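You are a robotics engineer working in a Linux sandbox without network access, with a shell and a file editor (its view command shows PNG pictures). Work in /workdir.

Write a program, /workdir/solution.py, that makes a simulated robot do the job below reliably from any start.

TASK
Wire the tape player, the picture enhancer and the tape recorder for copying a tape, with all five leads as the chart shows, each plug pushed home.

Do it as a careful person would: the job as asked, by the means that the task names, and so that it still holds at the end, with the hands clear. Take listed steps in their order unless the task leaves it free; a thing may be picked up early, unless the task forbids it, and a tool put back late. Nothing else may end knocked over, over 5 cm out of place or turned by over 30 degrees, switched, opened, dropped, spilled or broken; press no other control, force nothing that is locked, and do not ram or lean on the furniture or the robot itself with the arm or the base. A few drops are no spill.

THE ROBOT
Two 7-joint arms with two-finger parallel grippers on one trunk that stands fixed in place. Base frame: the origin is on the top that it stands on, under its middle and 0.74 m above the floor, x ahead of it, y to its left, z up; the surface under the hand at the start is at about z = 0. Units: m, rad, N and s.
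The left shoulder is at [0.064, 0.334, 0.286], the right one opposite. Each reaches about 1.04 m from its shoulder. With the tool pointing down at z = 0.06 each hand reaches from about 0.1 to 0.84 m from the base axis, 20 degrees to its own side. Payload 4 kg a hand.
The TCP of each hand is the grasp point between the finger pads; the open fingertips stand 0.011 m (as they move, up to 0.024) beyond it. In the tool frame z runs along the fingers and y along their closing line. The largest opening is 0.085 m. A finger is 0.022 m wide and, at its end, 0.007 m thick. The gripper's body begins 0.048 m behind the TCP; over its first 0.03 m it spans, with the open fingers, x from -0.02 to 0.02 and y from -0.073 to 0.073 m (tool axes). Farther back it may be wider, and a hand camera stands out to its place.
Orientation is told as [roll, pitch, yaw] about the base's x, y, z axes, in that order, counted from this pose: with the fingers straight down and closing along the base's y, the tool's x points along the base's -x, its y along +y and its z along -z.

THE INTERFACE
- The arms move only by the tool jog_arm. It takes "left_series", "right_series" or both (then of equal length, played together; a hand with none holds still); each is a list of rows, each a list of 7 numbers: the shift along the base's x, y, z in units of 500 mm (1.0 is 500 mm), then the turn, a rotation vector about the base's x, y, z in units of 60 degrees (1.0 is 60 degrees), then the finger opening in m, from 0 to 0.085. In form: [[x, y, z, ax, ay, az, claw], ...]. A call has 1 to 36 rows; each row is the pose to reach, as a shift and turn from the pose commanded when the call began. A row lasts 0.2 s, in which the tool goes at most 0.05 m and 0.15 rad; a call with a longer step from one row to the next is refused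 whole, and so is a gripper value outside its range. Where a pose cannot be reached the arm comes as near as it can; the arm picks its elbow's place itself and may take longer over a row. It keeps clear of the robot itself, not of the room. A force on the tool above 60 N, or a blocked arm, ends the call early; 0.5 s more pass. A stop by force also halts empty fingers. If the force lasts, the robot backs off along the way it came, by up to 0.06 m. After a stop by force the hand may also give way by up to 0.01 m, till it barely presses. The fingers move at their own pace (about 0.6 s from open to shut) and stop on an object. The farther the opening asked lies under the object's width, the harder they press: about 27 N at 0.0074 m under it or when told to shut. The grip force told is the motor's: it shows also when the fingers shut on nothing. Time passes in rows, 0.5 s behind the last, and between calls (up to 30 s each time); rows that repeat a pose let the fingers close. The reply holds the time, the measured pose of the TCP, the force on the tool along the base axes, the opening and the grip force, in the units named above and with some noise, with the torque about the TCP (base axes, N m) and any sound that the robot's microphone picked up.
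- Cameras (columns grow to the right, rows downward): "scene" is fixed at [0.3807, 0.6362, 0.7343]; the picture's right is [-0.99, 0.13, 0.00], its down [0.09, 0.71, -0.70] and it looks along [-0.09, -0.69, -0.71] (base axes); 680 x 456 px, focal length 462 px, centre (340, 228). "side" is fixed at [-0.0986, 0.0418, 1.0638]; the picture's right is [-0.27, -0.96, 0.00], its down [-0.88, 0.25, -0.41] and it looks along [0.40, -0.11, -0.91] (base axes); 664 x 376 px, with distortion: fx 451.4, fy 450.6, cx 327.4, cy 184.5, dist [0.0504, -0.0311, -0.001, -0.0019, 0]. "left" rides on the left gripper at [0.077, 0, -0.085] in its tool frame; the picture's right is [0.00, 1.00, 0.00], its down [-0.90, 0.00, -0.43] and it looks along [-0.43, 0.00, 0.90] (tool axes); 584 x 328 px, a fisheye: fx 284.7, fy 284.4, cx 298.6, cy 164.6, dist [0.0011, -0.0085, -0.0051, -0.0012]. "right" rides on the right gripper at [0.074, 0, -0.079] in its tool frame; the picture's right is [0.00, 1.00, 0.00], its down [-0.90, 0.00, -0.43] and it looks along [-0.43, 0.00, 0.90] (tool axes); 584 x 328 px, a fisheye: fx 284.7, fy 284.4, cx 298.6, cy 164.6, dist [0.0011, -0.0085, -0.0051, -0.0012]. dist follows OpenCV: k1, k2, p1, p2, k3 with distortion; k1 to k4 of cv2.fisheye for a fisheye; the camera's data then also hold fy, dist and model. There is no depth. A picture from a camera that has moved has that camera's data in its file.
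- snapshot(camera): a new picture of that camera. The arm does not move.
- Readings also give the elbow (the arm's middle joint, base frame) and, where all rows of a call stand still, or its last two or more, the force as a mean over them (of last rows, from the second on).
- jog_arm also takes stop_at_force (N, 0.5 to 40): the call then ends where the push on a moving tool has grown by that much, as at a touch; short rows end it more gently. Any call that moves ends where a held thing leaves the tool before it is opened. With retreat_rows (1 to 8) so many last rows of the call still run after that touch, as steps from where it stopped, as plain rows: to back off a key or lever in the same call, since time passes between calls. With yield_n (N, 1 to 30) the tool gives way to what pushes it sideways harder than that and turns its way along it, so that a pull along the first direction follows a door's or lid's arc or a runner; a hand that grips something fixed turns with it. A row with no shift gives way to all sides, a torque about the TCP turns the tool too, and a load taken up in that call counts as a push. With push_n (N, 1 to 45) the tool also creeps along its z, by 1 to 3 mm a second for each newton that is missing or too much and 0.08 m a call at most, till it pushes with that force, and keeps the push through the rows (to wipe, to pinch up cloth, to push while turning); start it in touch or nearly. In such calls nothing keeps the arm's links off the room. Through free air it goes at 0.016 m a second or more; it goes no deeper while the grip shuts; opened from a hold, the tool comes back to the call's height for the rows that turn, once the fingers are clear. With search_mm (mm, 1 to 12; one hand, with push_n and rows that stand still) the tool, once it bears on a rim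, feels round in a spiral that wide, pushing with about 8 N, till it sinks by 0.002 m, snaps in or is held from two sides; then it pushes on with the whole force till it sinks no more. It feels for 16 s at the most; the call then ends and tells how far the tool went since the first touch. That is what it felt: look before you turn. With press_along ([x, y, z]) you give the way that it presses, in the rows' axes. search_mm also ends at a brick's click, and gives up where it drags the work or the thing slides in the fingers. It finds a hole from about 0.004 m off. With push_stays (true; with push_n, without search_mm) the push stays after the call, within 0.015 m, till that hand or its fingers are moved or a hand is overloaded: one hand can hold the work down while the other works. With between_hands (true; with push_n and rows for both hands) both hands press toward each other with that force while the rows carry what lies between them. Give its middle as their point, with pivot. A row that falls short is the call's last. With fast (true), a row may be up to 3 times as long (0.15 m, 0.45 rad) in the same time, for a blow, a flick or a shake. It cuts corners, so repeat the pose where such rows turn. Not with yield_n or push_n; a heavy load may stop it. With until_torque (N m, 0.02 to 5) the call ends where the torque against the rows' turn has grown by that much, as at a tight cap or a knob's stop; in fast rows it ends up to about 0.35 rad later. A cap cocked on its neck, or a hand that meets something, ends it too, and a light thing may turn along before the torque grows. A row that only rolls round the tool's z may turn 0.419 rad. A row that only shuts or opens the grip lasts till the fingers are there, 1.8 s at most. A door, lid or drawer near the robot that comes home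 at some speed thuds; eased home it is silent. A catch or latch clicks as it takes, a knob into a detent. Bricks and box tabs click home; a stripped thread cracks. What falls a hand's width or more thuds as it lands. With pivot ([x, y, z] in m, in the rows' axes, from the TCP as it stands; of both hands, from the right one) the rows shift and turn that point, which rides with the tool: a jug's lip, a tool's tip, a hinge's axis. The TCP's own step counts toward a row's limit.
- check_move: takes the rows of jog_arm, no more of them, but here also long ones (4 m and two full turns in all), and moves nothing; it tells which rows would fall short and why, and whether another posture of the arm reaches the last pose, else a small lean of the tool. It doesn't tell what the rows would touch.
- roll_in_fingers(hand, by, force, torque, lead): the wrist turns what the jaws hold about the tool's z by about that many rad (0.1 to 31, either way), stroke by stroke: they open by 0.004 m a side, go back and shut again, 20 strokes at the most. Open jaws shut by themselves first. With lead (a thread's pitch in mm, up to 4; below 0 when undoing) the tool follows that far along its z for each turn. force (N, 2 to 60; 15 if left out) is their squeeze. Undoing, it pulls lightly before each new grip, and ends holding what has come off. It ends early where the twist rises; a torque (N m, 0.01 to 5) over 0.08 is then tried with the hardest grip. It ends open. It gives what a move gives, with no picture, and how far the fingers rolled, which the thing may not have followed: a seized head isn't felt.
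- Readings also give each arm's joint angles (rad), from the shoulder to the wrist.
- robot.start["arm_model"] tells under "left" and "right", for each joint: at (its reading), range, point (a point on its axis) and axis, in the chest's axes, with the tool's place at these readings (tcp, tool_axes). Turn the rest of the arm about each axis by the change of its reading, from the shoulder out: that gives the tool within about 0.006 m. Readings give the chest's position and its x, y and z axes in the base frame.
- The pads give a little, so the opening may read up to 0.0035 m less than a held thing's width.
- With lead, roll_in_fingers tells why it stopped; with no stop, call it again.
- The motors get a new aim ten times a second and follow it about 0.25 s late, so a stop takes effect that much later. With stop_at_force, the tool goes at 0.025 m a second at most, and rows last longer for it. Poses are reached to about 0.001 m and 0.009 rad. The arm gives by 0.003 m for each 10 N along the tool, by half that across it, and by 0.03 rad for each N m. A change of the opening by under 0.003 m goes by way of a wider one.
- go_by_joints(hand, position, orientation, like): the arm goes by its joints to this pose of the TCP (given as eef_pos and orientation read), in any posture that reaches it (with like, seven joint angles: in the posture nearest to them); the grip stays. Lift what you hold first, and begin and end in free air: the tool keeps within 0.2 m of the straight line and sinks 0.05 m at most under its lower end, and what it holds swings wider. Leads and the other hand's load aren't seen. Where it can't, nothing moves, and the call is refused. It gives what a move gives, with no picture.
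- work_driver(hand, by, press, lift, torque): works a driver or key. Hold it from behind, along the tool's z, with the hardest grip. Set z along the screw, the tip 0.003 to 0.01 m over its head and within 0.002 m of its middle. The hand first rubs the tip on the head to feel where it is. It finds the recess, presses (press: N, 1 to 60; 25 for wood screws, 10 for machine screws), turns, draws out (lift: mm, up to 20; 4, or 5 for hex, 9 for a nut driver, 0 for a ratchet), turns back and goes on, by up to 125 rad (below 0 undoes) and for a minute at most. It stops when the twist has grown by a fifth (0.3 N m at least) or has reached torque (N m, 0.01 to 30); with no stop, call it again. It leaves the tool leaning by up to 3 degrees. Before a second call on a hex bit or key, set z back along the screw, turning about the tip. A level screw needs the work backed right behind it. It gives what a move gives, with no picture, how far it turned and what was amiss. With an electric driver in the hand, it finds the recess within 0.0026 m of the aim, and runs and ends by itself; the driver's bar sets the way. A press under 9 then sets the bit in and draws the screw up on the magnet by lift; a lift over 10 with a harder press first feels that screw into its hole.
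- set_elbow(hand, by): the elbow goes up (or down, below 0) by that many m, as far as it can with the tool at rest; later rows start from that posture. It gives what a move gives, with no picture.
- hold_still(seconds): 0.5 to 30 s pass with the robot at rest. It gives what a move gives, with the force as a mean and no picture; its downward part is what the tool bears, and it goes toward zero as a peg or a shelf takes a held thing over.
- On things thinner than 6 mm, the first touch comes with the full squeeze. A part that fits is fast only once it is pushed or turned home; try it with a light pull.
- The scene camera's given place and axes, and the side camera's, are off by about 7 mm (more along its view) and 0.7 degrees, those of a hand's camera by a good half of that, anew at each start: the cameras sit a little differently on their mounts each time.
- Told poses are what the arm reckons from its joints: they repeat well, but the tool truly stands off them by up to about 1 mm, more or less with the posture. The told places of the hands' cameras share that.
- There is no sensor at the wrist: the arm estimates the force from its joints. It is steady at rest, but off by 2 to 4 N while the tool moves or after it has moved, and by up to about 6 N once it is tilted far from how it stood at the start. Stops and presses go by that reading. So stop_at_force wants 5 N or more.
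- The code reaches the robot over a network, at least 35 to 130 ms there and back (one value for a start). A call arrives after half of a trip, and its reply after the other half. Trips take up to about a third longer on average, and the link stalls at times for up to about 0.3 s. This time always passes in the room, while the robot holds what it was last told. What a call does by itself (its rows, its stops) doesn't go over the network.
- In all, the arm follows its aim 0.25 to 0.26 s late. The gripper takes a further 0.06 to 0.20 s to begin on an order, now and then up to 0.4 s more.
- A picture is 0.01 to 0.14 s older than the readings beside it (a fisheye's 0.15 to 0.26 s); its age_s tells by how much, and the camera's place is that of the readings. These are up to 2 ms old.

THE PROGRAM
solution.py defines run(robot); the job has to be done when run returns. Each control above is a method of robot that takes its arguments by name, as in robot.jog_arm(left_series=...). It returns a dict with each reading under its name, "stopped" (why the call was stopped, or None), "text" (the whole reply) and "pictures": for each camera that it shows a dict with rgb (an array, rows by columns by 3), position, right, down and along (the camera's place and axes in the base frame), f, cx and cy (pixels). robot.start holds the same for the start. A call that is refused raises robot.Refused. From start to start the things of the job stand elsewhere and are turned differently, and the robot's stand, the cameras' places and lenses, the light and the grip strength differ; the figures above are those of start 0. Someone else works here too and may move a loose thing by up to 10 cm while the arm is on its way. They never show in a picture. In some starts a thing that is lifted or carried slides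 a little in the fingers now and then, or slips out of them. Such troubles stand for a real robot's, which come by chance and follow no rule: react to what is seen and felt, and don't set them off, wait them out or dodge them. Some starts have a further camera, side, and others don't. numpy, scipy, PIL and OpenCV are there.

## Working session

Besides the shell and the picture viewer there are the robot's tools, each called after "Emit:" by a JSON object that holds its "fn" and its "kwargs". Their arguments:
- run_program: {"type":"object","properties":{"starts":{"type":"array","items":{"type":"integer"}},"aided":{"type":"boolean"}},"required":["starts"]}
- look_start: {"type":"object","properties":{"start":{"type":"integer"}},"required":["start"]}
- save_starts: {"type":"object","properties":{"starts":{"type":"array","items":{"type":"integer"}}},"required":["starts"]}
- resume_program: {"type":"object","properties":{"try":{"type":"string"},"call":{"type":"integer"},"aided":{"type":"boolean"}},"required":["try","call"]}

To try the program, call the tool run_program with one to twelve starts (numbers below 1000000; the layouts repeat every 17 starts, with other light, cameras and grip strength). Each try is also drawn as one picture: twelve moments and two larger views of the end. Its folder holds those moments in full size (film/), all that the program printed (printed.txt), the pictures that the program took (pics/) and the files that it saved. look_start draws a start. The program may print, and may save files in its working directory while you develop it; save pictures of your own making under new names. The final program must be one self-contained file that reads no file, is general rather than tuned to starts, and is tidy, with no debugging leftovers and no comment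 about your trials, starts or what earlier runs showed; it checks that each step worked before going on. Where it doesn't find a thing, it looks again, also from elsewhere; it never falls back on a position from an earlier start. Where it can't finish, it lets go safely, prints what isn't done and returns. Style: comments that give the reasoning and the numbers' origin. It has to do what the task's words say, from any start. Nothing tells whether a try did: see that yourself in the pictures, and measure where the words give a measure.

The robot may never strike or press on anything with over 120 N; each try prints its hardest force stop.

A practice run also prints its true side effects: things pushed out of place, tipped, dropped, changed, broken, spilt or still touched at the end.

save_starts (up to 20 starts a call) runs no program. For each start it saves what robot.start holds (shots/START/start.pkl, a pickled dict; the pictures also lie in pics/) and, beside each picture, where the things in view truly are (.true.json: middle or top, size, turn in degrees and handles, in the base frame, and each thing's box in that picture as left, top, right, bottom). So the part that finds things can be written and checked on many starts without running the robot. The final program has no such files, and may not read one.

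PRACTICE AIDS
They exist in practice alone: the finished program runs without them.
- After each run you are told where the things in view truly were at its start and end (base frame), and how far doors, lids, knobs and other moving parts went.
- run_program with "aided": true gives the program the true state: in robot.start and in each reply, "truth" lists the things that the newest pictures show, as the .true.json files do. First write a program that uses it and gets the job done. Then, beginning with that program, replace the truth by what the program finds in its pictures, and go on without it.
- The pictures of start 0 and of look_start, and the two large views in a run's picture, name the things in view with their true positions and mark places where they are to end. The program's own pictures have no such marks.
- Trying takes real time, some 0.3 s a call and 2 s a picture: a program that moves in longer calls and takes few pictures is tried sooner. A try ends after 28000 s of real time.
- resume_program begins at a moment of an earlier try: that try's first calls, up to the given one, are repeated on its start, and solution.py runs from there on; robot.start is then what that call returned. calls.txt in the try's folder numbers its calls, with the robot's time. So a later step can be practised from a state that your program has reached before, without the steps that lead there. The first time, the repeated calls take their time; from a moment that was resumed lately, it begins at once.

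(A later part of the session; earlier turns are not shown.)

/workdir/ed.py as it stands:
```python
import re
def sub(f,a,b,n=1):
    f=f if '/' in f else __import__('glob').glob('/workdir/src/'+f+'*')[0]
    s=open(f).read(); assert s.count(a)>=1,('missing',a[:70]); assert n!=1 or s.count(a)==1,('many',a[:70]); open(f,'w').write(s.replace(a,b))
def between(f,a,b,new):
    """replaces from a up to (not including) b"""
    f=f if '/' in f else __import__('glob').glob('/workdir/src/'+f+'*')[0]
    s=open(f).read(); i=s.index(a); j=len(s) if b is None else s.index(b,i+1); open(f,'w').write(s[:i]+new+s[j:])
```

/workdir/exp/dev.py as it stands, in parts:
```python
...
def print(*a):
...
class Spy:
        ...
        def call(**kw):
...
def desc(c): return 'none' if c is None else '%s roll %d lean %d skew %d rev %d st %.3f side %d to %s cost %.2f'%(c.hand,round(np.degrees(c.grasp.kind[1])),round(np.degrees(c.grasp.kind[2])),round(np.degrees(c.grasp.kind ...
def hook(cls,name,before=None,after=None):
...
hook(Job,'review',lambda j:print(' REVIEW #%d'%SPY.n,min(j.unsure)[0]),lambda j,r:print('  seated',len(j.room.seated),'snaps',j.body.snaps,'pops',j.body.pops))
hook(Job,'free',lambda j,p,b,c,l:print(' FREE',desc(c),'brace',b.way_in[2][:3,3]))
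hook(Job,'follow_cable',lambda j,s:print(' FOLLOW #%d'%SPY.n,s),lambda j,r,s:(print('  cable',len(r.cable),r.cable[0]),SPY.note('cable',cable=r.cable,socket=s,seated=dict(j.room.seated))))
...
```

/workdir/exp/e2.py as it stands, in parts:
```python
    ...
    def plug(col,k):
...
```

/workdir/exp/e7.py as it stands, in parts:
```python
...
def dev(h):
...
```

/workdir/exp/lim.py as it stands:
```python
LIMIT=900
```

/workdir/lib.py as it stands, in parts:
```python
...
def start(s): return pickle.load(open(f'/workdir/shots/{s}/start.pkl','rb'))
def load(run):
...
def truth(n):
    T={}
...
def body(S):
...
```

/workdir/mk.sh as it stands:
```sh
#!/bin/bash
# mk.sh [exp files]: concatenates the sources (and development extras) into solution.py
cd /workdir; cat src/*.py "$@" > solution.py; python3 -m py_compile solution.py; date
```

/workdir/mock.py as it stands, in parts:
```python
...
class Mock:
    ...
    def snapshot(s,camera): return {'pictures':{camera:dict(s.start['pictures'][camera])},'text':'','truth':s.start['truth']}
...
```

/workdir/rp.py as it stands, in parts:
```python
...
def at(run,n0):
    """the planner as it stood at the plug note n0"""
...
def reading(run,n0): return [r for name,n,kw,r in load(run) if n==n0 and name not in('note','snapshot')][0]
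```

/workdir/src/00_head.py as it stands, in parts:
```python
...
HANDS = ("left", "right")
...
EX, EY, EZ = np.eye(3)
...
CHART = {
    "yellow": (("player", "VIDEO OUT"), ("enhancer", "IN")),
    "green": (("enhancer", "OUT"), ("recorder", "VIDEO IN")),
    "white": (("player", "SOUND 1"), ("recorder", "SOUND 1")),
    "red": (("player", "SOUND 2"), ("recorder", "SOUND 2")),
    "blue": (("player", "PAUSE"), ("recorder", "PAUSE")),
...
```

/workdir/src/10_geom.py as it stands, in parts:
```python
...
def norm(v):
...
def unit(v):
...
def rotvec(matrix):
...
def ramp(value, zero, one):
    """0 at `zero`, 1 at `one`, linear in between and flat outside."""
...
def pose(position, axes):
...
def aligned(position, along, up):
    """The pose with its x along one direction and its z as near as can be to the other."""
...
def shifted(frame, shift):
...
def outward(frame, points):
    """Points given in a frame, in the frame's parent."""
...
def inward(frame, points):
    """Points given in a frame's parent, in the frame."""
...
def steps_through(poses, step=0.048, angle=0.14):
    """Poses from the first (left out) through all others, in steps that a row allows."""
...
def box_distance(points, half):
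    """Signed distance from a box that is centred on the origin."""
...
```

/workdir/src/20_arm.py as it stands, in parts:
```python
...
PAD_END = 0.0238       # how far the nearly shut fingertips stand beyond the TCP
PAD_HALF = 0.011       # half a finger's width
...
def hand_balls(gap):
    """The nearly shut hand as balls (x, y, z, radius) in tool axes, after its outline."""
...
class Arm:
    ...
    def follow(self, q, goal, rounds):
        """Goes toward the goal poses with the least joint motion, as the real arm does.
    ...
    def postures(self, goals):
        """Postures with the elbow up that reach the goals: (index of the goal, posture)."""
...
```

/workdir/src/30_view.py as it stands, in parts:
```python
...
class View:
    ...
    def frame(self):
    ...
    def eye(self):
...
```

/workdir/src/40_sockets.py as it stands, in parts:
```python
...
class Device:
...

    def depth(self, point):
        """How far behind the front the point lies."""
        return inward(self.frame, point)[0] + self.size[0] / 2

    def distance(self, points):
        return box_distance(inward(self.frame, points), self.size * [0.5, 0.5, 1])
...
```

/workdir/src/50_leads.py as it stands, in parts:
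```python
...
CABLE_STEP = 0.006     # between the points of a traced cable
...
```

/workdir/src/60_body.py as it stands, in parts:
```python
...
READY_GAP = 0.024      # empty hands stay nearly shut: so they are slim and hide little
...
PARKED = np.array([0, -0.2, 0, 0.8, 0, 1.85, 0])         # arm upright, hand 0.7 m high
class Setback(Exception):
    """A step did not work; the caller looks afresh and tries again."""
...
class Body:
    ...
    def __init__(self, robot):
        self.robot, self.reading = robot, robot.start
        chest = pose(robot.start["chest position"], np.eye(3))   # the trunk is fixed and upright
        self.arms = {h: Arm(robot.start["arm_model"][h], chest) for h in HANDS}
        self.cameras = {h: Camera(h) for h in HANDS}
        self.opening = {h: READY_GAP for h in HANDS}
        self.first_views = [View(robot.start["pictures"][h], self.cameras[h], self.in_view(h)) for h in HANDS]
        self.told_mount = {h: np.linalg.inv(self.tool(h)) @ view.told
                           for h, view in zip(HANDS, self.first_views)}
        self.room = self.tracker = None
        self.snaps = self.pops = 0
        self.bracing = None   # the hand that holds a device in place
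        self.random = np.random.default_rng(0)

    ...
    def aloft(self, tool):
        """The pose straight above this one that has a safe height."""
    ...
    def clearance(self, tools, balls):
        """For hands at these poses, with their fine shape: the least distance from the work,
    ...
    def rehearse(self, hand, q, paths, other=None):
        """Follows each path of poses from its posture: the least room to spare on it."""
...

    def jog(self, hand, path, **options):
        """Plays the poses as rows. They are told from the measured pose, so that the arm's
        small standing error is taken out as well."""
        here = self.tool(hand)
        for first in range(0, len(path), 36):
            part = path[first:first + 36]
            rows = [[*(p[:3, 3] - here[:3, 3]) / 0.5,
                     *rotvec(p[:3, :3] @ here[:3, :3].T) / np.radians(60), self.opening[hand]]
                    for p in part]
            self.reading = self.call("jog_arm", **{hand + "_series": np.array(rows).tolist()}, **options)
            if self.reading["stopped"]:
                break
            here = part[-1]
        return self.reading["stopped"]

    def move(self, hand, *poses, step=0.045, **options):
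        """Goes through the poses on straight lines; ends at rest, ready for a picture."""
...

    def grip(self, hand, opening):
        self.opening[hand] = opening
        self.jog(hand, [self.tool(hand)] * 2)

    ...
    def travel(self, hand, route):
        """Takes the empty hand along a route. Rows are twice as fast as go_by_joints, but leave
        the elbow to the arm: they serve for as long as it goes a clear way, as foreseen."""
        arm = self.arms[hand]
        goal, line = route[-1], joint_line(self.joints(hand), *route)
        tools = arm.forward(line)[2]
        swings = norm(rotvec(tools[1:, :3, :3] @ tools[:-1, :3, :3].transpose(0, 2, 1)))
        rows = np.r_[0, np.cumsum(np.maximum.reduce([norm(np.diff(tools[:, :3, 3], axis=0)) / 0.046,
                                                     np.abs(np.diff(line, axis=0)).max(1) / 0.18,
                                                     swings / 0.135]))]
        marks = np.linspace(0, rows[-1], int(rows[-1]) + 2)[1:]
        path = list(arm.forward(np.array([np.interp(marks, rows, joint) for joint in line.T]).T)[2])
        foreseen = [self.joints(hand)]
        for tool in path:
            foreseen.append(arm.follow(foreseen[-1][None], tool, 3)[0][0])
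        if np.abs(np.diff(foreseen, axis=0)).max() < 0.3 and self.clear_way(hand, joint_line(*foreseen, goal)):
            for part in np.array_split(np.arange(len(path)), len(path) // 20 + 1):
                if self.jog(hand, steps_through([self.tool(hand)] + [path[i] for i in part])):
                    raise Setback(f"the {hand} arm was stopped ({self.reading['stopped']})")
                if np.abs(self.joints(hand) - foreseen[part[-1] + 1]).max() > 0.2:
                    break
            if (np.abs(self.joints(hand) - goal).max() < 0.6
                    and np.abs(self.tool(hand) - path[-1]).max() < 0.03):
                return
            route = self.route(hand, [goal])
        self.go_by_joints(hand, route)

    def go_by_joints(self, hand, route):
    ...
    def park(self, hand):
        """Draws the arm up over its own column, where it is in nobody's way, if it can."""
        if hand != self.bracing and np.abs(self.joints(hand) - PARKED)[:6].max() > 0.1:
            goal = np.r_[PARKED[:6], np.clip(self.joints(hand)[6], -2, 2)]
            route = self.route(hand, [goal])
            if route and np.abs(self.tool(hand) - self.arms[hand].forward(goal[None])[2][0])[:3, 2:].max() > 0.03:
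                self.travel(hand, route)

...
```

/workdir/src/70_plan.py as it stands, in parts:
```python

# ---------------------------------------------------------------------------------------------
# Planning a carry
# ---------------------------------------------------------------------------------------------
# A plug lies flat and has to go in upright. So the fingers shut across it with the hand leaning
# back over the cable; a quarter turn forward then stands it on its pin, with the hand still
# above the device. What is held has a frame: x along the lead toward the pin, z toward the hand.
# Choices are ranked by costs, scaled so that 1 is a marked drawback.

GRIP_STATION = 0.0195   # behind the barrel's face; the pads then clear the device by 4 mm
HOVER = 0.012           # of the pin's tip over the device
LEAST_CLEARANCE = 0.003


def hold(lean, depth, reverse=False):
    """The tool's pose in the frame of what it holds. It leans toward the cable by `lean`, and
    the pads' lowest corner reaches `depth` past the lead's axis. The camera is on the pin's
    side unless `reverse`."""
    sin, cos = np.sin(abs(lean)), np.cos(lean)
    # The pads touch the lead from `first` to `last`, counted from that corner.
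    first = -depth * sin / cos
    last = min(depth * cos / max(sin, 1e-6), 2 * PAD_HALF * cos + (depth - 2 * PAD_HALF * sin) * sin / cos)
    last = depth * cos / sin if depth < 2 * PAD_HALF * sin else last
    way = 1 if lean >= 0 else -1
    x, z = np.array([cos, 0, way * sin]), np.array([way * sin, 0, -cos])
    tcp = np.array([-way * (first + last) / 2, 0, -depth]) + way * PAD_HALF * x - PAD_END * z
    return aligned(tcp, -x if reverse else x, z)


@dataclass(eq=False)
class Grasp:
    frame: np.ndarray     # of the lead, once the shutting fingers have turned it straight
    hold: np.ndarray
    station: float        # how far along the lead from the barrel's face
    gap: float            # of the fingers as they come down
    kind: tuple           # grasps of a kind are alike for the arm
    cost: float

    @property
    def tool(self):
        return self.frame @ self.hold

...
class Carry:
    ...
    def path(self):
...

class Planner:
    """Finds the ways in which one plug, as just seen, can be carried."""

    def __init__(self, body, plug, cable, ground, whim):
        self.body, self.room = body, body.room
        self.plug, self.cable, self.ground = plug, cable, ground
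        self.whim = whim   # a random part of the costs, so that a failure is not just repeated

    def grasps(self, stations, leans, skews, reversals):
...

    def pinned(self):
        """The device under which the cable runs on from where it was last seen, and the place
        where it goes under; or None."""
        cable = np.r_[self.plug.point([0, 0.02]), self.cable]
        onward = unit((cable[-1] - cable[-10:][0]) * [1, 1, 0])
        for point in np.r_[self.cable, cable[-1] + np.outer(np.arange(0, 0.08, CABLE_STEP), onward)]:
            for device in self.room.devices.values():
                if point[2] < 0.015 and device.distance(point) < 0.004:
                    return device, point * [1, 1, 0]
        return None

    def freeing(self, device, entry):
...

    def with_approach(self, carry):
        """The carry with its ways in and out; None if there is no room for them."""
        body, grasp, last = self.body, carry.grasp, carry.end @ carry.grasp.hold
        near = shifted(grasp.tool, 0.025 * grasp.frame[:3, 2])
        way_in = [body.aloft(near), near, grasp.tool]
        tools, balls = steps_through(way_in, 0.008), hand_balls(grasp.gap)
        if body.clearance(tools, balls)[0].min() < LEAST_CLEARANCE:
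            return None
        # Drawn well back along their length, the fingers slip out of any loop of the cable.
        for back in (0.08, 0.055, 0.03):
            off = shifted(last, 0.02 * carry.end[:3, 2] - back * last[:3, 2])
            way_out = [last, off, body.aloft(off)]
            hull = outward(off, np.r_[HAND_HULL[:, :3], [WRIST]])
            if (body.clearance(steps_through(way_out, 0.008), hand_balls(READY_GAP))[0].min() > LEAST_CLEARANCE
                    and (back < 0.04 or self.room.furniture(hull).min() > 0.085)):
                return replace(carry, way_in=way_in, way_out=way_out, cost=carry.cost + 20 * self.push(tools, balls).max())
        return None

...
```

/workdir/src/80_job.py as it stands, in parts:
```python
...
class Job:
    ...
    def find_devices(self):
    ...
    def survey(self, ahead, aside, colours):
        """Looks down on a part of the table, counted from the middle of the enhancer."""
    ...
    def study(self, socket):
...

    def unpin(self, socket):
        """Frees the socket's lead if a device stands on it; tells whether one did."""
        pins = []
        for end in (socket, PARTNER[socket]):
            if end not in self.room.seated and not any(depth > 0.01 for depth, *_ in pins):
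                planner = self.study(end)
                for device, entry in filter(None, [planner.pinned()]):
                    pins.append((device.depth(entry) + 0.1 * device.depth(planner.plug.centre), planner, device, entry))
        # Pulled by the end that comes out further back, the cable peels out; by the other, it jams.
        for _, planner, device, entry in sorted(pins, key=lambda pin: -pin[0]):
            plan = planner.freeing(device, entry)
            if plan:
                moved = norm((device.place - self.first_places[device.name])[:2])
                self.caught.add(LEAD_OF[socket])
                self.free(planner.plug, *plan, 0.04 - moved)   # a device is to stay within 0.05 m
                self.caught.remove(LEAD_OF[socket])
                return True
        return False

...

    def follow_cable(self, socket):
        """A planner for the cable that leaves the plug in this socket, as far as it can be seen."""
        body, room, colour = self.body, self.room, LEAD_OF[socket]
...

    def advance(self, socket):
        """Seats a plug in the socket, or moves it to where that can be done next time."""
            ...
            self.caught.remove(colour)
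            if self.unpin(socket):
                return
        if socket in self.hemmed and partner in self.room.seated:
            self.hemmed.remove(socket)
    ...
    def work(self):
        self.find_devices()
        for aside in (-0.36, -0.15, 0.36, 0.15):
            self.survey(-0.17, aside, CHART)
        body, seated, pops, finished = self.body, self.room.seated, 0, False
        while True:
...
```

```bash
cd /workdir && python3 - <<'E'
from lib import *
for s in range(17):
    b=body(start(s)); D=b.room.devices; T=truth(s)
    ch=[t for k in (s,s+17) for t in truth(k) if t['name']=='wiring chart']
    e=D['enhancer']; gaps=[]
    for n in ('player','recorder'):
        c=outward(e.frame,[(x,y,0.03) for x in(-.06,.06) for y in(-.07,.07)]); gaps.append(round(D[n].distance(c).min()*1000))
    pins=[]
    for t in T:
        if t['name'].endswith('lead'):
            c=np.array(t['corners']); P=np.linspace(c[0],c[2],200)*[1,1,0]
            for n,d in D.items():
                m=d.distance(P).min()
                if m<0.012: pins.append((t['name'][:-5],n[:3],round(m*1000)))
    print(s,[np.r_[d.place[:2]*1000,np.degrees(d.place[2])].round().astype(int).tolist() for d in D.values()],gaps,ch and (ch[0]['centre'][:2],ch[0]['size']),set(pins))
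E
```

```text
0 [[412, 112, 3], [415, -340, 3], [379, -113, 2]] [27, 31] ([0.578, -0.094], [0.42, 0.085, 0.372]) {('green', 'rec', -27)}
1 [[455, 157, 6], [461, -286, 0], [413, -66, 2]] [28, 25] [] set()
2 [[410, 258, 4], [424, -192, 1], [402, 34, 1]] [24, 31] ([0.579, 0.035], [0.42, 0.085, 0.372]) set()
3 [[514, 100, -1], [510, -348, 8], [487, -116, 0]] [21, 30] ([0.68, -0.078], [0.42, 0.085, 0.372]) {('yellow', 'enh', -18), ('green', 'rec', -3), ('yellow', 'pla', -34)}
4 [[500, 232, 3], [526, -235, 1], [500, -8, 5]] [42, 29] [] set()
5 [[507, 209, -2], [507, -246, -2], [474, -19, 0]] [31, 29] [] set()
6 [[512, 153, -3], [509, -287, -2], [474, -70, -2]] [28, 21] [] set()
7 [[502, 257, 1], [497, -187, 2], [461, 36, 5]] [21, 27] [] {('green', 'rec', 8)}
8 [[505, 208, 6], [513, -247, 4], [505, -13, 2]] [22, 36] [] {('green', 'rec', 9)}
9 [[497, 171, -1], [517, -304, 0], [457, -62, 3]] [35, 49] [] set()
10 [[509, 266, -7], [522, -203, 2], [478, 34, -2]] [34, 40] [] set()
11 [[511, 227, 0], [488, -250, 1], [482, -14, 0]] [45, 41] [] set()
12 [[520, 216, 0], [513, -237, -4], [483, 1, 1]] [19, 37] [] set()
13 [[502, 209, -6], [501, -257, 0], [494, -18, -1]] [27, 44] [] {('white', 'rec', -6)}
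14 [[463, 314, 1], [467, -162, 1], [464, 80, 13]] [29, 35] [] set()
15 [[439, 175, 1], [444, -287, -1], [433, -57, 12]] [26, 23] [] {('yellow', 'pla', 12)}
16 [[513, 223, 1], [518, -258, 1], [475, -19, -2]] [43, 42] [] {('white', 'pla', -22), ('white', 'enh', 2)}
```

```bash
cd /workdir && mkdir -p old && cp -r src old/src_peel && python3 - <<'E'
from ed import *
between('70','@dataclass\nclass Brace','class Planner','')
between('70','    def pinned(','    def with_approach(','''    def pinned(self):
        """The device that stands on the cable, and the cable's likely course under it; or None."""
        cable = np.r_[self.plug.point([0, 0.02]), self.cable]
        onward = unit((cable[-1] - cable[-14:][0]) * [1, 1, 0])
        for point in np.r_[self.cable, cable[-1] + np.outer(np.arange(0, 0.06, CABLE_STEP), onward)]:
            for device in self.room.devices.values():
                if point[2] < 0.015 and device.distance(point) < 0.003:
                    return device, point + np.outer(np.arange(0, 0.25, 0.005), onward)
        return None

''')
sub('40','''    def depth(self, point):
        """How far behind the front the point lies."""
        return inward(self.frame, point)[0] + self.size[0] / 2

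''','''    def outline(self):
        """Points all round its foot."""
        corners = self.size * [(0.5, 0.5, 0), (0.5, -0.5, 0), (-0.5, -0.5, 0), (-0.5, 0.5, 0)]
        return outward(self.frame, np.linspace(corners, np.roll(corners, 1, 0), 20).reshape(-1, 3))

''')
sub('60','''        here = self.tool(hand)
        for first in range(0, len(path), 36):
            part = path[first:first + 36]
            rows = [[*(p[:3, 3] - here[:3, 3]) / 0.5,
                     *rotvec(p[:3, :3] @ here[:3, :3].T) / np.radians(60), self.opening[hand]]
                    for p in part]
            self.reading = self.call("jog_arm", **{hand + "_series": np.array(rows).tolist()}, **options)
''','''        here = self.tool(hand)
        for first in range(0, len(path), 36):
            part = path[first:first + 36]
            self.reading = self.call("jog_arm", **self.series(hand, here, part), **options)
''')
sub('60','''    def jog(self, hand, path''','''    def series(self, hand, here, path):
        rows = [[*(p[:3, 3] - here[:3, 3]) / 0.5,
                 *rotvec(p[:3, :3] @ here[:3, :3].T) / np.radians(60), self.opening[hand]] for p in path]
        return {hand + "_series": np.array(rows).tolist()}

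    def jog(self, hand, path''')
sub('60','''    def grip(self, hand, opening):''','''    def heave(self, path, squeeze):
        """Both hands squeeze what is between them and take its middle through the poses."""
        rows = {**self.series("left", path[0], path), **self.series("right", path[0], path)}
        pivot = (path[0] - self.tool("right"))[:3, 3].tolist()
        self.reading = self.call("jog_arm", **rows, pivot=pivot, between_hands=True, push_n=squeeze)
        return self.reading["stopped"]

    def grip(self, hand, opening):''')
sub('60','''        self.bracing = None   # the hand that holds a device in place
''','')
sub('60','if hand != self.bracing and np.abs','if np.abs')
open('/workdir/src/75_heave.py','w').write('''

# ---------------------------------------------------------------------------------------------
# Lifting a device off a cable
# ---------------------------------------------------------------------------------------------
# A device may stand on a lead. Pulled, the cable would only wedge behind a foot; so both hands
# raise the device's front and set it down just behind the cable.

def place_behind(room, device, course, first):
    """The device at the place that best clears the cable's course, within 0.04 m of where it
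    stood at first (0.05 m are allowed) and off its neighbours and the chart."""
    others = [d for d in room.devices.values() if d is not device]

    def cost(moved):
        outline, away = moved.outline(), moved.place - first
        crowding = (ramp(min(d.distance(outline).min() for d in others), 0.015, 0.005)
                    + ramp(box_distance(outline - room.chart, (0.06, 0.22, 1)).min(), 0.002, -0.01))
        return (max(0.012 - moved.distance(course).min(), 0) + 0.03 * crowding
                + 0.3 * norm(away[:2]) + 0.02 * abs(away[2]) + (norm(away[:2]) > 0.04))

    shifts = itertools.product(np.arange(0, 0.04, 0.004), (-0.01, 0, 0.01), np.radians(np.arange(-16, 17, 2)))
    return min((Device(device.name, *(device.place + shift)) for shift in shifts), key=cost)


def side_holds(body, hand, device, motion):
    """Ways to set the shut fingertips against the device's side, near its front, and to follow
    its motion from there: (the poses aloft, beside it and at it; the arm's posture aloft)."""
    side, balls = 1 if hand == "left" else -1, hand_balls(0.0)
    out = side * device.frame[:3, 1]
    for under_top, lean in itertools.product((0.028, 0.02, 0.013), np.radians((20, 30, 12, 40))):
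        back, up = np.cos(lean) * EZ + np.sin(lean) * out, np.sin(lean) * EZ - np.cos(lean) * out
        spot = outward(device.frame, device.size * [-0.5, side / 2, 1] + [0.03, 0, -under_top])
        for camera in (up, -up):
            tool = aligned(spot + PAD_END * back - PAD_HALF * up, camera, -back)
            way = [body.aloft(shifted(tool, 0.003 * out)), shifted(tool, 0.003 * out), tool]
            if body.clearance(steps_through(way[:2], 0.005), balls)[0].min() > 0.002:
                q = body.arms[hand].postures(way[:1])[1]
                spare = body.rehearse(hand, q, [steps_through(way + [motion @ tool])] * len(q), PARKED)
                yield from ((way, q[i]) for i in np.argsort(-spare)[:3] if spare[i] > 0.005)


def clasp(body, device, motion):
    """A side hold for each hand, such that the arms keep apart; or None."""
    holds = [list(itertools.islice(side_holds(body, hand, device, motion), 12)) for hand in HANDS]
    for left, right in itertools.product(*holds):
        lowered = [body.arms[hand].follow(q[None], way[2], 8)[0][0] for hand, (way, q) in zip(HANDS, (left, right))]
        if all(body.spare("left", np.array([left[1], lowered[0]]), q).min() > 0.005 for q in (right[1], lowered[1])):
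            return dict(zip(HANDS, (left, right)))
    return None
''')
between('80','    def unpin(','    def follow_cable(','''    def unpin(self, planner):
        """Lifts a device that stands on the planner's cable off it; tells whether there was one."""
        body, pin = self.body, planner.pinned()
        if pin is None:
            return False
        device, course = pin
        goal = place_behind(self.room, device, course, self.first_places[device.name])
        motion = goal.frame @ np.linalg.inv(device.frame)
        holds = clasp(body, device, motion)
        if holds is None:
            raise Setback(f"no way to lift the {device.name}")
        far, near = HANDS if device.place[1] < 0 else HANDS[::-1]
        body.park(near)
        for hand in (far, near):
            route = body.route(hand, [holds[hand][1]])
            if route is None:
                raise Setback(f"no clear way for the {hand} arm")
            body.go_by_joints(hand, route)
        try:
            for hand, (way, _) in holds.items():
                body.grip(hand, 0.0)
                body.move(hand, way[0])
                if body.move(hand, *way[1:], step=0.01, stop_at_force=10):
                    raise Setback("the fingers came down on something")
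            middle = pose((body.tool("left") + body.tool("right"))[:3, 3] / 2, np.eye(3))
            corners = [middle, shifted(middle, 0.022 * EZ), shifted(motion @ middle, 0.022 * EZ), motion @ middle]
            # The front weighs about 18 N, and the pads hold with 0.8 of the squeeze on each side.
            body.heave([middle] * 6 + steps_through(corners, 0.003, 0.025), 25)
        finally:
            for hand, (way, _) in holds.items():
                out = unit((way[1] - way[2])[:3, 3])
                beside = shifted(body.tool(hand), 0.003 * out)
                body.jog(hand, [beside] * 2 + steps_through([beside, body.aloft(beside)], 0.015))
                body.grip(hand, READY_GAP)
        return True

''')
sub('80','''            if self.unpin(socket):
                return
''','''            if any(self.unpin(self.study(end)) for end in (socket, partner) if end not in self.room.seated):
                return
''')
sub('/workdir/exp/dev.py','''hook(Job,'free',lambda j,p,b,c,l:print(' FREE',desc(c),'brace',b.way_in[2][:3,3]))''','''hook(Job,'unpin',lambda j,p:p.pinned() and print(' UNPIN #%d'%SPY.n,p.pinned()[0].name,p.pinned()[1][[0,-1]].ravel()))''')
E
cat > t4.py <<'E'
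from rp import *
for a in sys.argv[1:]:
    run,n=a.split(':'); N=[m for name,m,kw,r in load(run) if name=='note' and kw=='plug' and m>int(n)][0]
    b,pl,s,V=at(run,N); t=time.time(); pin=pl.pinned(); print(a,pl.plug.centre,len(pl.cable),pin and (pin[0].name,inward(pin[0].frame,pin[1][[0,-1]])[:,:2].ravel()))
    if pin:
        d=pin[0]; g=place_behind(b.room,d,pin[1],d.place); m=g.frame@np.linalg.inv(d.frame); c=clasp(b,d,m)
        print('   ',(g.place-d.place)*[1000,1000,57.3],'clear %.0f'%(1000*g.distance(pin[1]).min()),c and [(w[2][:3,3],round(np.degrees(np.arccos(-w[2][2,2]))),w[2][2,0]>0) for w,q in c.values()],'%.0fs'%(time.time()-t))
E
export OMP_NUM_THREADS=1 OPENBLAS_NUM_THREADS=1; (python3 t4.py 17.0:5 17.17:5 17.34:5 16.20:132 16.30:155 &  python3 t4.py 17.16:5 17.33:5 17.50:5 17.67:5; wait) | sed 's/np.float64//g; s/array//g'
```

```text
17.16:5 [0.4478 0.451  0.0065] 14 ('player', ([-0.0657,  0.1245, -0.0727, -0.1204]))
    [20.      0.     -2.0001] clear -7 [(([0.4459, 0.3651, 0.0656]), 20, np.True_), (([0.4528, 0.0783, 0.0656]), 20, np.True_)] 0s
17.33:5 [0.449  0.451  0.0065] 14 ('player', ([-0.0657,  0.1232, -0.0757, -0.1216]))
    [24.      0.     -2.0001] clear -1 [(([0.4459, 0.3638, 0.0656]), 20, np.True_), (([0.4527, 0.0769, 0.0656]), 20, np.True_)] 0s
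17.50:5 [0.4488 0.4508 0.0065] 14 ('player', ([-0.0678,  0.1253, -0.0763, -0.1196]))
    [20.      0.     -2.0001] clear -3 [(([0.4484, 0.365 , 0.0656]), 20, np.True_), (([0.4554, 0.0782, 0.0656]), 20, np.True_)] 0s
17.67:5 [0.4468 0.4514 0.0065] 13 ('player', ([-0.0672,  0.1278, -0.0801, -0.1169]))
    [20.      0.     -2.0001] clear -3 [(([0.4456, 0.3666, 0.0656]), 20, np.True_), (([0.4531, 0.0798, 0.0656]), 20, np.True_)] 0s
17.0:5 [ 0.3729 -0.5124  0.0065] 3 ('recorder', ([-0.0581, -0.1269, -0.1147,  0.1115]))
    [20.     10.     12.0009] clear 10 [(([ 0.34  , -0.2049,  0.068 ]), 12, np.True_), (([ 0.3552, -0.4887,  0.0656]), 20, np.True_)] 0s
17.17:5 [ 0.3736 -0.5114  0.0065] 2 ('recorder', ([-0.056 , -0.1273, -0.1119,  0.1113]))
    [20.      0.     12.0009] clear 6 [(([ 0.3401, -0.2031,  0.068 ]), 12, np.True_), (([ 0.3541, -0.4869,  0.0656]), 20, np.True_)] 0s
17.34:5 [ 0.3735 -0.5097  0.0065] 2 ('recorder', ([-0.0574, -0.1267, -0.1181,  0.1106]))
    [16.     0.    14.001] clear 7 [(([ 0.3399, -0.2026,  0.068 ]), 12, np.True_), (([ 0.3545, -0.4864,  0.0656]), 20, np.True_)] 0s
16.20:132 [ 0.4475 -0.5436  0.0077] 29 None
16.30:155 [ 0.4205 -0.4291  0.0065] 3 ('recorder', ([-0.0902, -0.1258, -0.1255,  0.1166]))
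    [0.     0.     8.0006] clear 12 [(([ 0.437 , -0.1115,  0.0656]), 20, np.True_), (([ 0.4393, -0.3985,  0.0656]), 20, np.True_)] 0s
```

```bash
cd /workdir && python3 - <<'E'
from ed import *
sub('70','device.distance(point) < 0.003','device.distance(point) < 0.004')
sub('75','''    others = [d for d in room.devices.values() if d is not device]
''','''    others = [d for d in room.devices.values() if d is not device]
    margins = 0.014 - 0.1 * norm(course - course[0])   # the further on, the less sure the course
''')
sub('75','max(0.012 - moved.distance(course).min(), 0)','max((margins - moved.distance(course)).max(), 0)')
sub('80','''        for aside in (-0.36, -0.15, 0.36, 0.15):
            self.survey(-0.17, aside, CHART)
''','''        for ahead, aside in ((-0.12, -0.42), (-0.17, -0.15), (-0.12, 0.42), (-0.17, 0.15)):
            self.survey(ahead, aside, CHART)
''')
E
cat > exp/e7.py <<'E'

def dev(end):
    for c in ('scene','left','right'):
        T=SPY.snapshot(camera=c)['truth']; o=[(t['name'][5:8],t['centre'],t['yaw'],t['foot_top_z']) for t in T if t['name'].endswith(end)]
        if o: return o
    return []
def work(self):
    SPY.job=self; self.find_devices(); room=self.room; d=room.devices
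    for ahead, aside in ((-0.12, -0.42), (-0.12, 0.42)): self.survey(ahead, aside, CHART)
    sus=[(p.colour,n,p.centre,round(p.match,2)) for c in CHART for p in self.sighted[c] for n in ('player','recorder') if p.centre[2]<0.02 and d[n].distance(p.point(np.arange(0.03,0.16,0.01))).min()<0.005]
    print('P suspects',sus)
    col,end,_,_=max(sus,key=lambda s:s[3]); sock=[s for s in CHART[col] if s[0]==end][0]
    n=[k for k in range(17) if np.allclose(pickle.load(open(f'/workdir/shots/{k}/start.pkl','rb'))['pictures']['scene']['position'],SPY.start['pictures']['scene']['position'])]
    for k in range(2 if n else 0):
        if self.caught: break
        try: self.tries[sock]+=1; self.advance(sock)
        except Setback as e: print('P Setback',e)
    for k in range(3):
        try:
            if not self.unpin(self.study(sock)): break
        except Setback as e: print('P Setback',e)
        print('P moved',*dev(end))
    print('P end',*dev(end))
Job.work=work
E
export OMP_NUM_THREADS=1 OPENBLAS_NUM_THREADS=1; (python3 t4.py 17.0:5 16.20:132 16.30:155 &  python3 t4.py 17.16:5 17.67:5; wait) | sed 's/np.float64//g; s/array//g'; ./mk.sh exp/dev.py exp/lim.py exp/e7.py
```

```text
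17.16:5 [0.4478 0.451  0.0065] 14 ('player', ([-0.0657,  0.1245, -0.0727, -0.1204]))
    [24.      0.     -8.0006] clear -13 [(([0.4459, 0.3651, 0.0656]), 20, np.True_), (([0.4528, 0.0783, 0.0656]), 20, np.True_)] 0s
17.67:5 [0.4468 0.4514 0.0065] 13 ('player', ([-0.0672,  0.1278, -0.0801, -0.1169]))
    [24.     10.     -8.0006] clear -7 [(([0.4456, 0.3666, 0.0656]), 20, np.True_), (([0.4531, 0.0798, 0.0656]), 20, np.True_)] 0s
17.0:5 [ 0.3729 -0.5124  0.0065] 3 ('recorder', ([-0.0581, -0.1269, -0.1147,  0.1115]))
    [20.      0.     16.0012] clear 4 [(([ 0.34  , -0.2049,  0.068 ]), 12, np.True_), (([ 0.3552, -0.4887,  0.0656]), 20, np.True_)] 0s
16.20:132 [ 0.4475 -0.5436  0.0077] 29 ('recorder', ([-0.0985, -0.0769, -0.1422,  0.1642]))
    [8.     0.     2.0001] clear 14 [(([ 0.4226, -0.2146,  0.0656]), 20, np.True_), (([ 0.4641, -0.4985,  0.0656]), 20, np.True_)] 0s
16.30:155 [ 0.4205 -0.4291  0.0065] 3 ('recorder', ([-0.0902, -0.1258, -0.1255,  0.1166]))
    [ 0.      0.     10.0007] clear 9 [(([ 0.437 , -0.1115,  0.0656]), 20, np.True_), (([ 0.4393, -0.3985,  0.0656]), 20, np.True_)] 0s
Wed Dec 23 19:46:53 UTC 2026
```

Emit:
{"fn": "run_program", "kwargs": {"starts": [0,17,16,33,50,20,30], "aided": true}}

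```text
start 0: the program ran to its end; ended at 180 s after 81 calls; force stops 0; side effects: none; picture: runs/018_start0/film.png
truly, at the start (base frame, m): yellow lead middle [0.275, 0.15, 0.002]; yellow plug middle [0.28, 0.322, 0.007], turned 2.0 degrees; yellow plug middle [0.271, -0.022, 0.007], turned 3.0 degrees; green lead middle [0.323, -0.346, 0.002]; green plug middle [0.272, -0.182, 0.007], turned -168.0 degrees; green plug middle [0.374, -0.51, 0.007], turned 22.0 degrees; white lead middle [0.183, -0.064, 0.002]; white plug middle [0.169, 0.261, 0.006], turned -179.0 degrees; white plug middle [0.196, -0.389, 0.006], turned -7.0 degrees; red lead middle [0.197, -0.066, 0.003]; red plug middle [0.224, 0.264, 0.007], turned 58.0 degrees; red plug middle [0.165, -0.395, 0.007], turned -7.0 degrees; blue lead middle [0.15, -0.168, 0.003]; blue plug middle [0.09, 0.23, 0.006], turned 8.0 degrees; blue plug middle [0.204, -0.567, 0.006], turned -173.0 degrees; wiring chart middle [0.578, -0.094, 0.186], turned -88.0 degrees
truly, at the end (base frame, m): yellow lead middle [0.275, 0.15, 0.002]; yellow plug middle [0.28, 0.322, 0.007], turned 2.0 degrees; yellow plug middle [0.271, -0.022, 0.007], turned 3.0 degrees; green lead middle [0.323, -0.346, 0.002]; green plug middle [0.271, -0.182, 0.007], turned 20.0 degrees; green plug middle [0.369, -0.512, 0.007], turned -156.0 degrees; white lead middle [0.183, -0.064, 0.002]; white plug middle [0.169, 0.261, 0.006], turned -179.0 degrees; white plug middle [0.196, -0.389, 0.006], turned -7.0 degrees; red lead middle [0.197, -0.066, 0.003]; red plug middle [0.224, 0.264, 0.007], turned 58.0 degrees; red plug middle [0.165, -0.395, 0.007], turned -7.0 degrees; blue lead middle [0.15, -0.168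, 0.003]; blue plug middle [0.09, 0.23, 0.006], turned 8.0 degrees; blue plug middle [0.204, -0.567, 0.006], turned -173.0 degrees
seated 0 tries [0, 0, 1, 0, 0, 0, 0, 0, 0, 0] wall 292

start 17: the program ran to its end; ended at 127 s after 61 calls; force stops 0; side effects: none; picture: runs/018_start17/film.png
truly, at the start (base frame, m): yellow lead middle [0.275, 0.15, 0.002]; yellow plug middle [0.28, 0.322, 0.007], turned 2.0 degrees; yellow plug middle [0.271, -0.022, 0.007], turned 3.0 degrees; green lead middle [0.323, -0.346, 0.002]; green plug middle [0.272, -0.182, 0.007], turned -168.0 degrees; green plug middle [0.374, -0.51, 0.007], turned 22.0 degrees; white lead middle [0.183, -0.064, 0.002]; white plug middle [0.169, 0.261, 0.006], turned -179.0 degrees; white plug middle [0.196, -0.389, 0.006], turned -7.0 degrees; red lead middle [0.197, -0.066, 0.003]; red plug middle [0.224, 0.264, 0.007], turned 58.0 degrees; red plug middle [0.165, -0.395, 0.007], turned -7.0 degrees; blue lead middle [0.15, -0.168, 0.003]; blue plug middle [0.09, 0.23, 0.006], turned 8.0 degrees; blue plug middle [0.204, -0.567, 0.006], turned -173.0 degrees; wiring chart middle [0.578, -0.094, 0.186], turned -88.0 degrees
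truly, at the end (base frame, m): yellow lead middle [0.275, 0.15, 0.002]; yellow plug middle [0.28, 0.322, 0.007], turned 2.0 degrees; yellow plug middle [0.271, -0.022, 0.007], turned 3.0 degrees; green lead middle [0.323, -0.346, 0.002]; green plug middle [0.272, -0.182, 0.007], turned -168.0 degrees; green plug middle [0.374, -0.51, 0.007], turned 22.0 degrees; white lead middle [0.183, -0.064, 0.002]; white plug middle [0.169, 0.261, 0.006], turned -179.0 degrees; white plug middle [0.196, -0.389, 0.006], turned -7.0 degrees; red lead middle [0.197, -0.066, 0.003]; red plug middle [0.224, 0.264, 0.007], turned 58.0 degrees; red plug middle [0.165, -0.395, 0.007], turned -7.0 degrees; blue lead middle [0.15, -0.168, 0.003]; blue plug middle [0.09, 0.23, 0.006], turned 8.0 degrees; blue plug middle [0.204, -0.567, 0.006], turned -173.0 degrees
seated 0 tries [0, 0, 0, 0, 0, 0, 0, 0, 0, 0] wall 204

start 16: the program ran to its end; ended at 180 s after 95 calls; force stops 0; side effects: none; picture: runs/018_start16/film.png
truly, at the start (base frame, m): yellow lead middle [0.362, 0.202, 0.002]; yellow plug middle [0.372, 0.374, 0.007], turned 0.0 degrees; yellow plug middle [0.353, 0.031, 0.007], turned 2.0 degrees; green lead middle [0.36, -0.263, 0.002]; green plug middle [0.376, -0.092, 0.007], turned 0.0 degrees; green plug middle [0.344, -0.434, 0.007], turned -2.0 degrees; white lead middle [0.421, 0.119, 0.002]; white plug middle [0.448, 0.45, 0.007], turned 174.0 degrees; white plug middle [0.394, -0.211, 0.006], turned -3.0 degrees; red lead middle [0.249, 0.045, 0.002]; red plug middle [0.296, 0.372, 0.006], turned -11.0 degrees; red plug middle [0.192, -0.278, 0.007], turned 173.0 degrees; blue lead middle [0.238, -0.08, 0.003]; blue plug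 middle [0.219, 0.312, 0.007], turned 160.0 degrees; blue plug middle [0.299, -0.472, 0.006], turned 6.0 degrees; tape recorder middle [0.517, -0.256, 0.038], turned -89.0 degrees
truly, at the end (base frame, m): yellow lead middle [0.362, 0.202, 0.002]; yellow plug middle [0.372, 0.374, 0.007], turned 0.0 degrees; yellow plug middle [0.353, 0.031, 0.007], turned 2.0 degrees; green lead middle [0.36, -0.263, 0.002]; green plug middle [0.376, -0.092, 0.007], turned 0.0 degrees; green plug middle [0.344, -0.434, 0.007], turned -2.0 degrees; white lead middle [0.423, 0.121, 0.003]; white plug middle [0.478, 0.447, 0.007], turned 157.0 degrees; white plug middle [0.393, -0.21, 0.007], turned -2.0 degrees; red lead middle [0.249, 0.045, 0.002]; red plug middle [0.296, 0.372, 0.006], turned -11.0 degrees; red plug middle [0.192, -0.278, 0.007], turned 173.0 degrees; blue lead middle [0.238, -0.08, 0.003]; blue plug middle [0.219, 0.312, 0.007], turned 160.0 degrees; blue plug middle [0.299, -0.472, 0.006], turned 6.0 degrees
seated 0 tries [0, 0, 0, 0, 0, 0, 1, 0, 0, 0] wall 326

start 33: the program ran to its end; ended at 195 s after 89 calls; force stops 1, the hardest at 65 N; side effects: none; picture: runs/018_start33/film.png
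truly, at the start (base frame, m): yellow lead middle [0.362, 0.202, 0.002]; yellow plug middle [0.372, 0.374, 0.007], turned 0.0 degrees; yellow plug middle [0.353, 0.031, 0.007], turned 2.0 degrees; green lead middle [0.36, -0.263, 0.002]; green plug middle [0.376, -0.092, 0.007], turned 0.0 degrees; green plug middle [0.344, -0.434, 0.007], turned -2.0 degrees; white lead middle [0.421, 0.119, 0.002]; white plug middle [0.448, 0.449, 0.007], turned 174.0 degrees; white plug middle [0.394, -0.211, 0.006], turned -3.0 degrees; red lead middle [0.249, 0.045, 0.002]; red plug middle [0.296, 0.372, 0.006], turned -11.0 degrees; red plug middle [0.192, -0.278, 0.007], turned 173.0 degrees; blue lead middle [0.238, -0.08, 0.003]; blue plug middle [0.219, 0.312, 0.007], turned 160.0 degrees; blue plug middle [0.299, -0.472, 0.006], turned 6.0 degrees; tape player middle [0.512, 0.223, 0.038], turned -89.0 degrees
truly, at the end (base frame, m): yellow lead middle [0.362, 0.202, 0.002]; yellow plug middle [0.372, 0.374, 0.007], turned 0.0 degrees; yellow plug middle [0.353, 0.031, 0.007], turned 2.0 degrees; green lead middle [0.36, -0.263, 0.002]; green plug middle [0.376, -0.092, 0.007], turned 0.0 degrees; green plug middle [0.344, -0.434, 0.007], turned -2.0 degrees; white lead middle [0.419, 0.119, 0.002]; white plug middle [0.448, 0.448, 0.007], turned 148.0 degrees; white plug middle [0.393, -0.211, 0.007], turned -2.0 degrees; red lead middle [0.249, 0.045, 0.002]; red plug middle [0.296, 0.372, 0.006], turned -11.0 degrees; red plug middle [0.192, -0.278, 0.007], turned 173.0 degrees; blue lead middle [0.238, -0.08, 0.003]; blue plug middle [0.219, 0.312, 0.007], turned 160.0 degrees; blue plug middle [0.299, -0.472, 0.006], turned 6.0 degrees
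seated 0 tries [0, 0, 0, 0, 0, 0, 0, 0, 0, 0] wall 324

start 50: the program ran to its end; ended at 144 s after 73 calls; force stops 0; side effects: none; picture: runs/018_start50/film.png
truly, at the start (base frame, m): yellow lead middle [0.362, 0.202, 0.002]; yellow plug middle [0.372, 0.374, 0.007], turned 0.0 degrees; yellow plug middle [0.353, 0.031, 0.007], turned 2.0 degrees; green lead middle [0.36, -0.263, 0.002]; green plug middle [0.376, -0.092, 0.007], turned 0.0 degrees; green plug middle [0.344, -0.434, 0.007], turned -2.0 degrees; white lead middle [0.421, 0.119, 0.002]; white plug middle [0.448, 0.45, 0.007], turned 174.0 degrees; white plug middle [0.394, -0.211, 0.006], turned -3.0 degrees; red lead middle [0.249, 0.045, 0.002]; red plug middle [0.296, 0.372, 0.006], turned -11.0 degrees; red plug middle [0.192, -0.278, 0.007], turned 173.0 degrees; blue lead middle [0.238, -0.08, 0.003]; blue plug middle [0.219, 0.312, 0.007], turned 160.0 degrees; blue plug middle [0.299, -0.472, 0.006], turned 6.0 degrees; tape recorder middle [0.517, -0.256, 0.038], turned -89.0 degrees
truly, at the end (base frame, m): yellow lead middle [0.362, 0.202, 0.002]; yellow plug middle [0.372, 0.374, 0.007], turned 0.0 degrees; yellow plug middle [0.353, 0.031, 0.007], turned 2.0 degrees; green lead middle [0.36, -0.263, 0.002]; green plug middle [0.376, -0.092, 0.007], turned 0.0 degrees; green plug middle [0.344, -0.434, 0.007], turned -2.0 degrees; white lead middle [0.421, 0.119, 0.002]; white plug middle [0.447, 0.45, 0.007], turned 0.0 degrees; white plug middle [0.393, -0.211, 0.007], turned 1.0 degrees; red lead middle [0.249, 0.045, 0.002]; red plug middle [0.296, 0.372, 0.006], turned -11.0 degrees; red plug middle [0.192, -0.278, 0.007], turned 173.0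 degrees; blue lead middle [0.238, -0.08, 0.003]; blue plug middle [0.219, 0.312, 0.007], turned 160.0 degrees; blue plug middle [0.299, -0.472, 0.006], turned 6.0 degrees
seated 0 tries [0, 0, 0, 0, 0, 0, 0, 0, 0, 0] wall 243

start 20: the program ran to its end; ended at 40 s after 40 calls; force stops 0; side effects: none; picture: runs/018_start20/film.png
truly, at the start (base frame, m): yellow lead middle [0.404, 0.018, 0.031]; yellow plug middle [0.348, 0.167, 0.007], turned -167.0 degrees; yellow plug middle [0.527, -0.07, 0.067], turned 73.0 degrees; green lead middle [0.408, -0.378, 0.002]; green plug middle [0.39, -0.209, 0.007], turned 4.0 degrees; green plug middle [0.451, -0.544, 0.006], turned 19.0 degrees; white lead middle [0.315, -0.039, 0.002]; white plug middle [0.298, 0.293, 0.007], turned 11.0 degrees; white plug middle [0.335, -0.37, 0.006], turned 5.0 degrees; red lead middle [0.254, -0.216, 0.002]; red plug middle [0.195, 0.11, 0.007], turned 12.0 degrees; red plug middle [0.312, -0.543, 0.007], turned 18.0 degrees; blue lead middle [0.365, -0.258, 0.004]; blue plug middle [0.322, 0.11, 0.008], turned -76.0 degrees; blue plug middle [0.36, -0.656, 0.007], turned 6.0 degrees; wiring chart middle [0.68, -0.078, 0.186], turned -90.0 degrees
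truly, at the end (base frame, m): yellow lead middle [0.404, 0.018, 0.031]; yellow plug middle [0.348, 0.167, 0.007], turned -167.0 degrees; yellow plug middle [0.527, -0.07, 0.067], turned 73.0 degrees; green lead middle [0.408, -0.378, 0.002]; green plug middle [0.39, -0.209, 0.007], turned 4.0 degrees; green plug middle [0.451, -0.544, 0.006], turned 19.0 degrees; white lead middle [0.315, -0.039, 0.002]; white plug middle [0.298, 0.293, 0.007], turned 11.0 degrees; white plug middle [0.335, -0.37, 0.006], turned 5.0 degrees; red lead middle [0.254, -0.216, 0.002]; red plug middle [0.195, 0.11, 0.007], turned 12.0 degrees; red plug middle [0.312, -0.543, 0.007], turned 18.0 degrees; blue lead middle [0.365, -0.258, 0.004]; blue plug middle [0.322, 0.11, 0.008], turned -76.0 degrees; blue plug middle [0.36, -0.656, 0.007], turned 6.0 degrees
seated 0 tries [0, 0, 0, 0, 0, 0, 0, 0, 0, 0] wall 95

start 30: the program ran to its end; ended at 128 s after 63 calls; force stops 0; side effects: none; picture: runs/018_start30/film.png
truly, at the start (base frame, m): yellow lead middle [0.32, 0.084, 0.007]; yellow plug middle [0.342, 0.254, 0.006], turned -7.0 degrees; yellow plug middle [0.284, -0.084, 0.007], turned 170.0 degrees; green lead middle [0.334, -0.156, 0.004]; green plug middle [0.288, 0.009, 0.006], turned 19.0 degrees; green plug middle [0.364, -0.325, 0.006], turned -171.0 degrees; white lead middle [0.364, -0.101, 0.003]; white plug middle [0.293, 0.223, 0.006], turned 7.0 degrees; white plug middle [0.423, -0.426, 0.007], turned 50.0 degrees; red lead middle [0.335, 0.074, 0.002]; red plug middle [0.383, 0.4, 0.007], turned -5.0 degrees; red plug middle [0.28, -0.25, 0.007], turned 173.0 degrees; blue lead middle [0.269, 0.023, 0.002]; blue plug middle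 [0.264, 0.427, 0.007], turned 8.0 degrees; blue plug middle [0.275, -0.381, 0.006], turned 2.0 degrees; tape recorder middle [0.5, -0.255, 0.038], turned -90.0 degrees
truly, at the end (base frame, m): yellow lead middle [0.32, 0.084, 0.007]; yellow plug middle [0.343, 0.254, 0.007], turned -7.0 degrees; yellow plug middle [0.284, -0.084, 0.007], turned 169.0 degrees; green lead middle [0.334, -0.156, 0.004]; green plug middle [0.288, 0.009, 0.006], turned 19.0 degrees; green plug middle [0.364, -0.325, 0.006], turned -171.0 degrees; white lead middle [0.363, -0.102, 0.004]; white plug middle [0.293, 0.223, 0.007], turned 9.0 degrees; white plug middle [0.423, -0.428, 0.007], turned -167.0 degrees; red lead middle [0.335, 0.074, 0.002]; red plug middle [0.383, 0.4, 0.007], turned -5.0 degrees; red plug middle [0.28, -0.25, 0.007], turned 173.0 degrees; blue lead middle [0.269, 0.023, 0.002]; blue plug middle [0.264, 0.427, 0.007], turned 8.0 degrees; blue plug middle [0.275, -0.381, 0.006], turned 2.0 degrees
seated 0 tries [0, 0, 0, 0, 0, 0, 0, 0, 0, 0] wall 212
```

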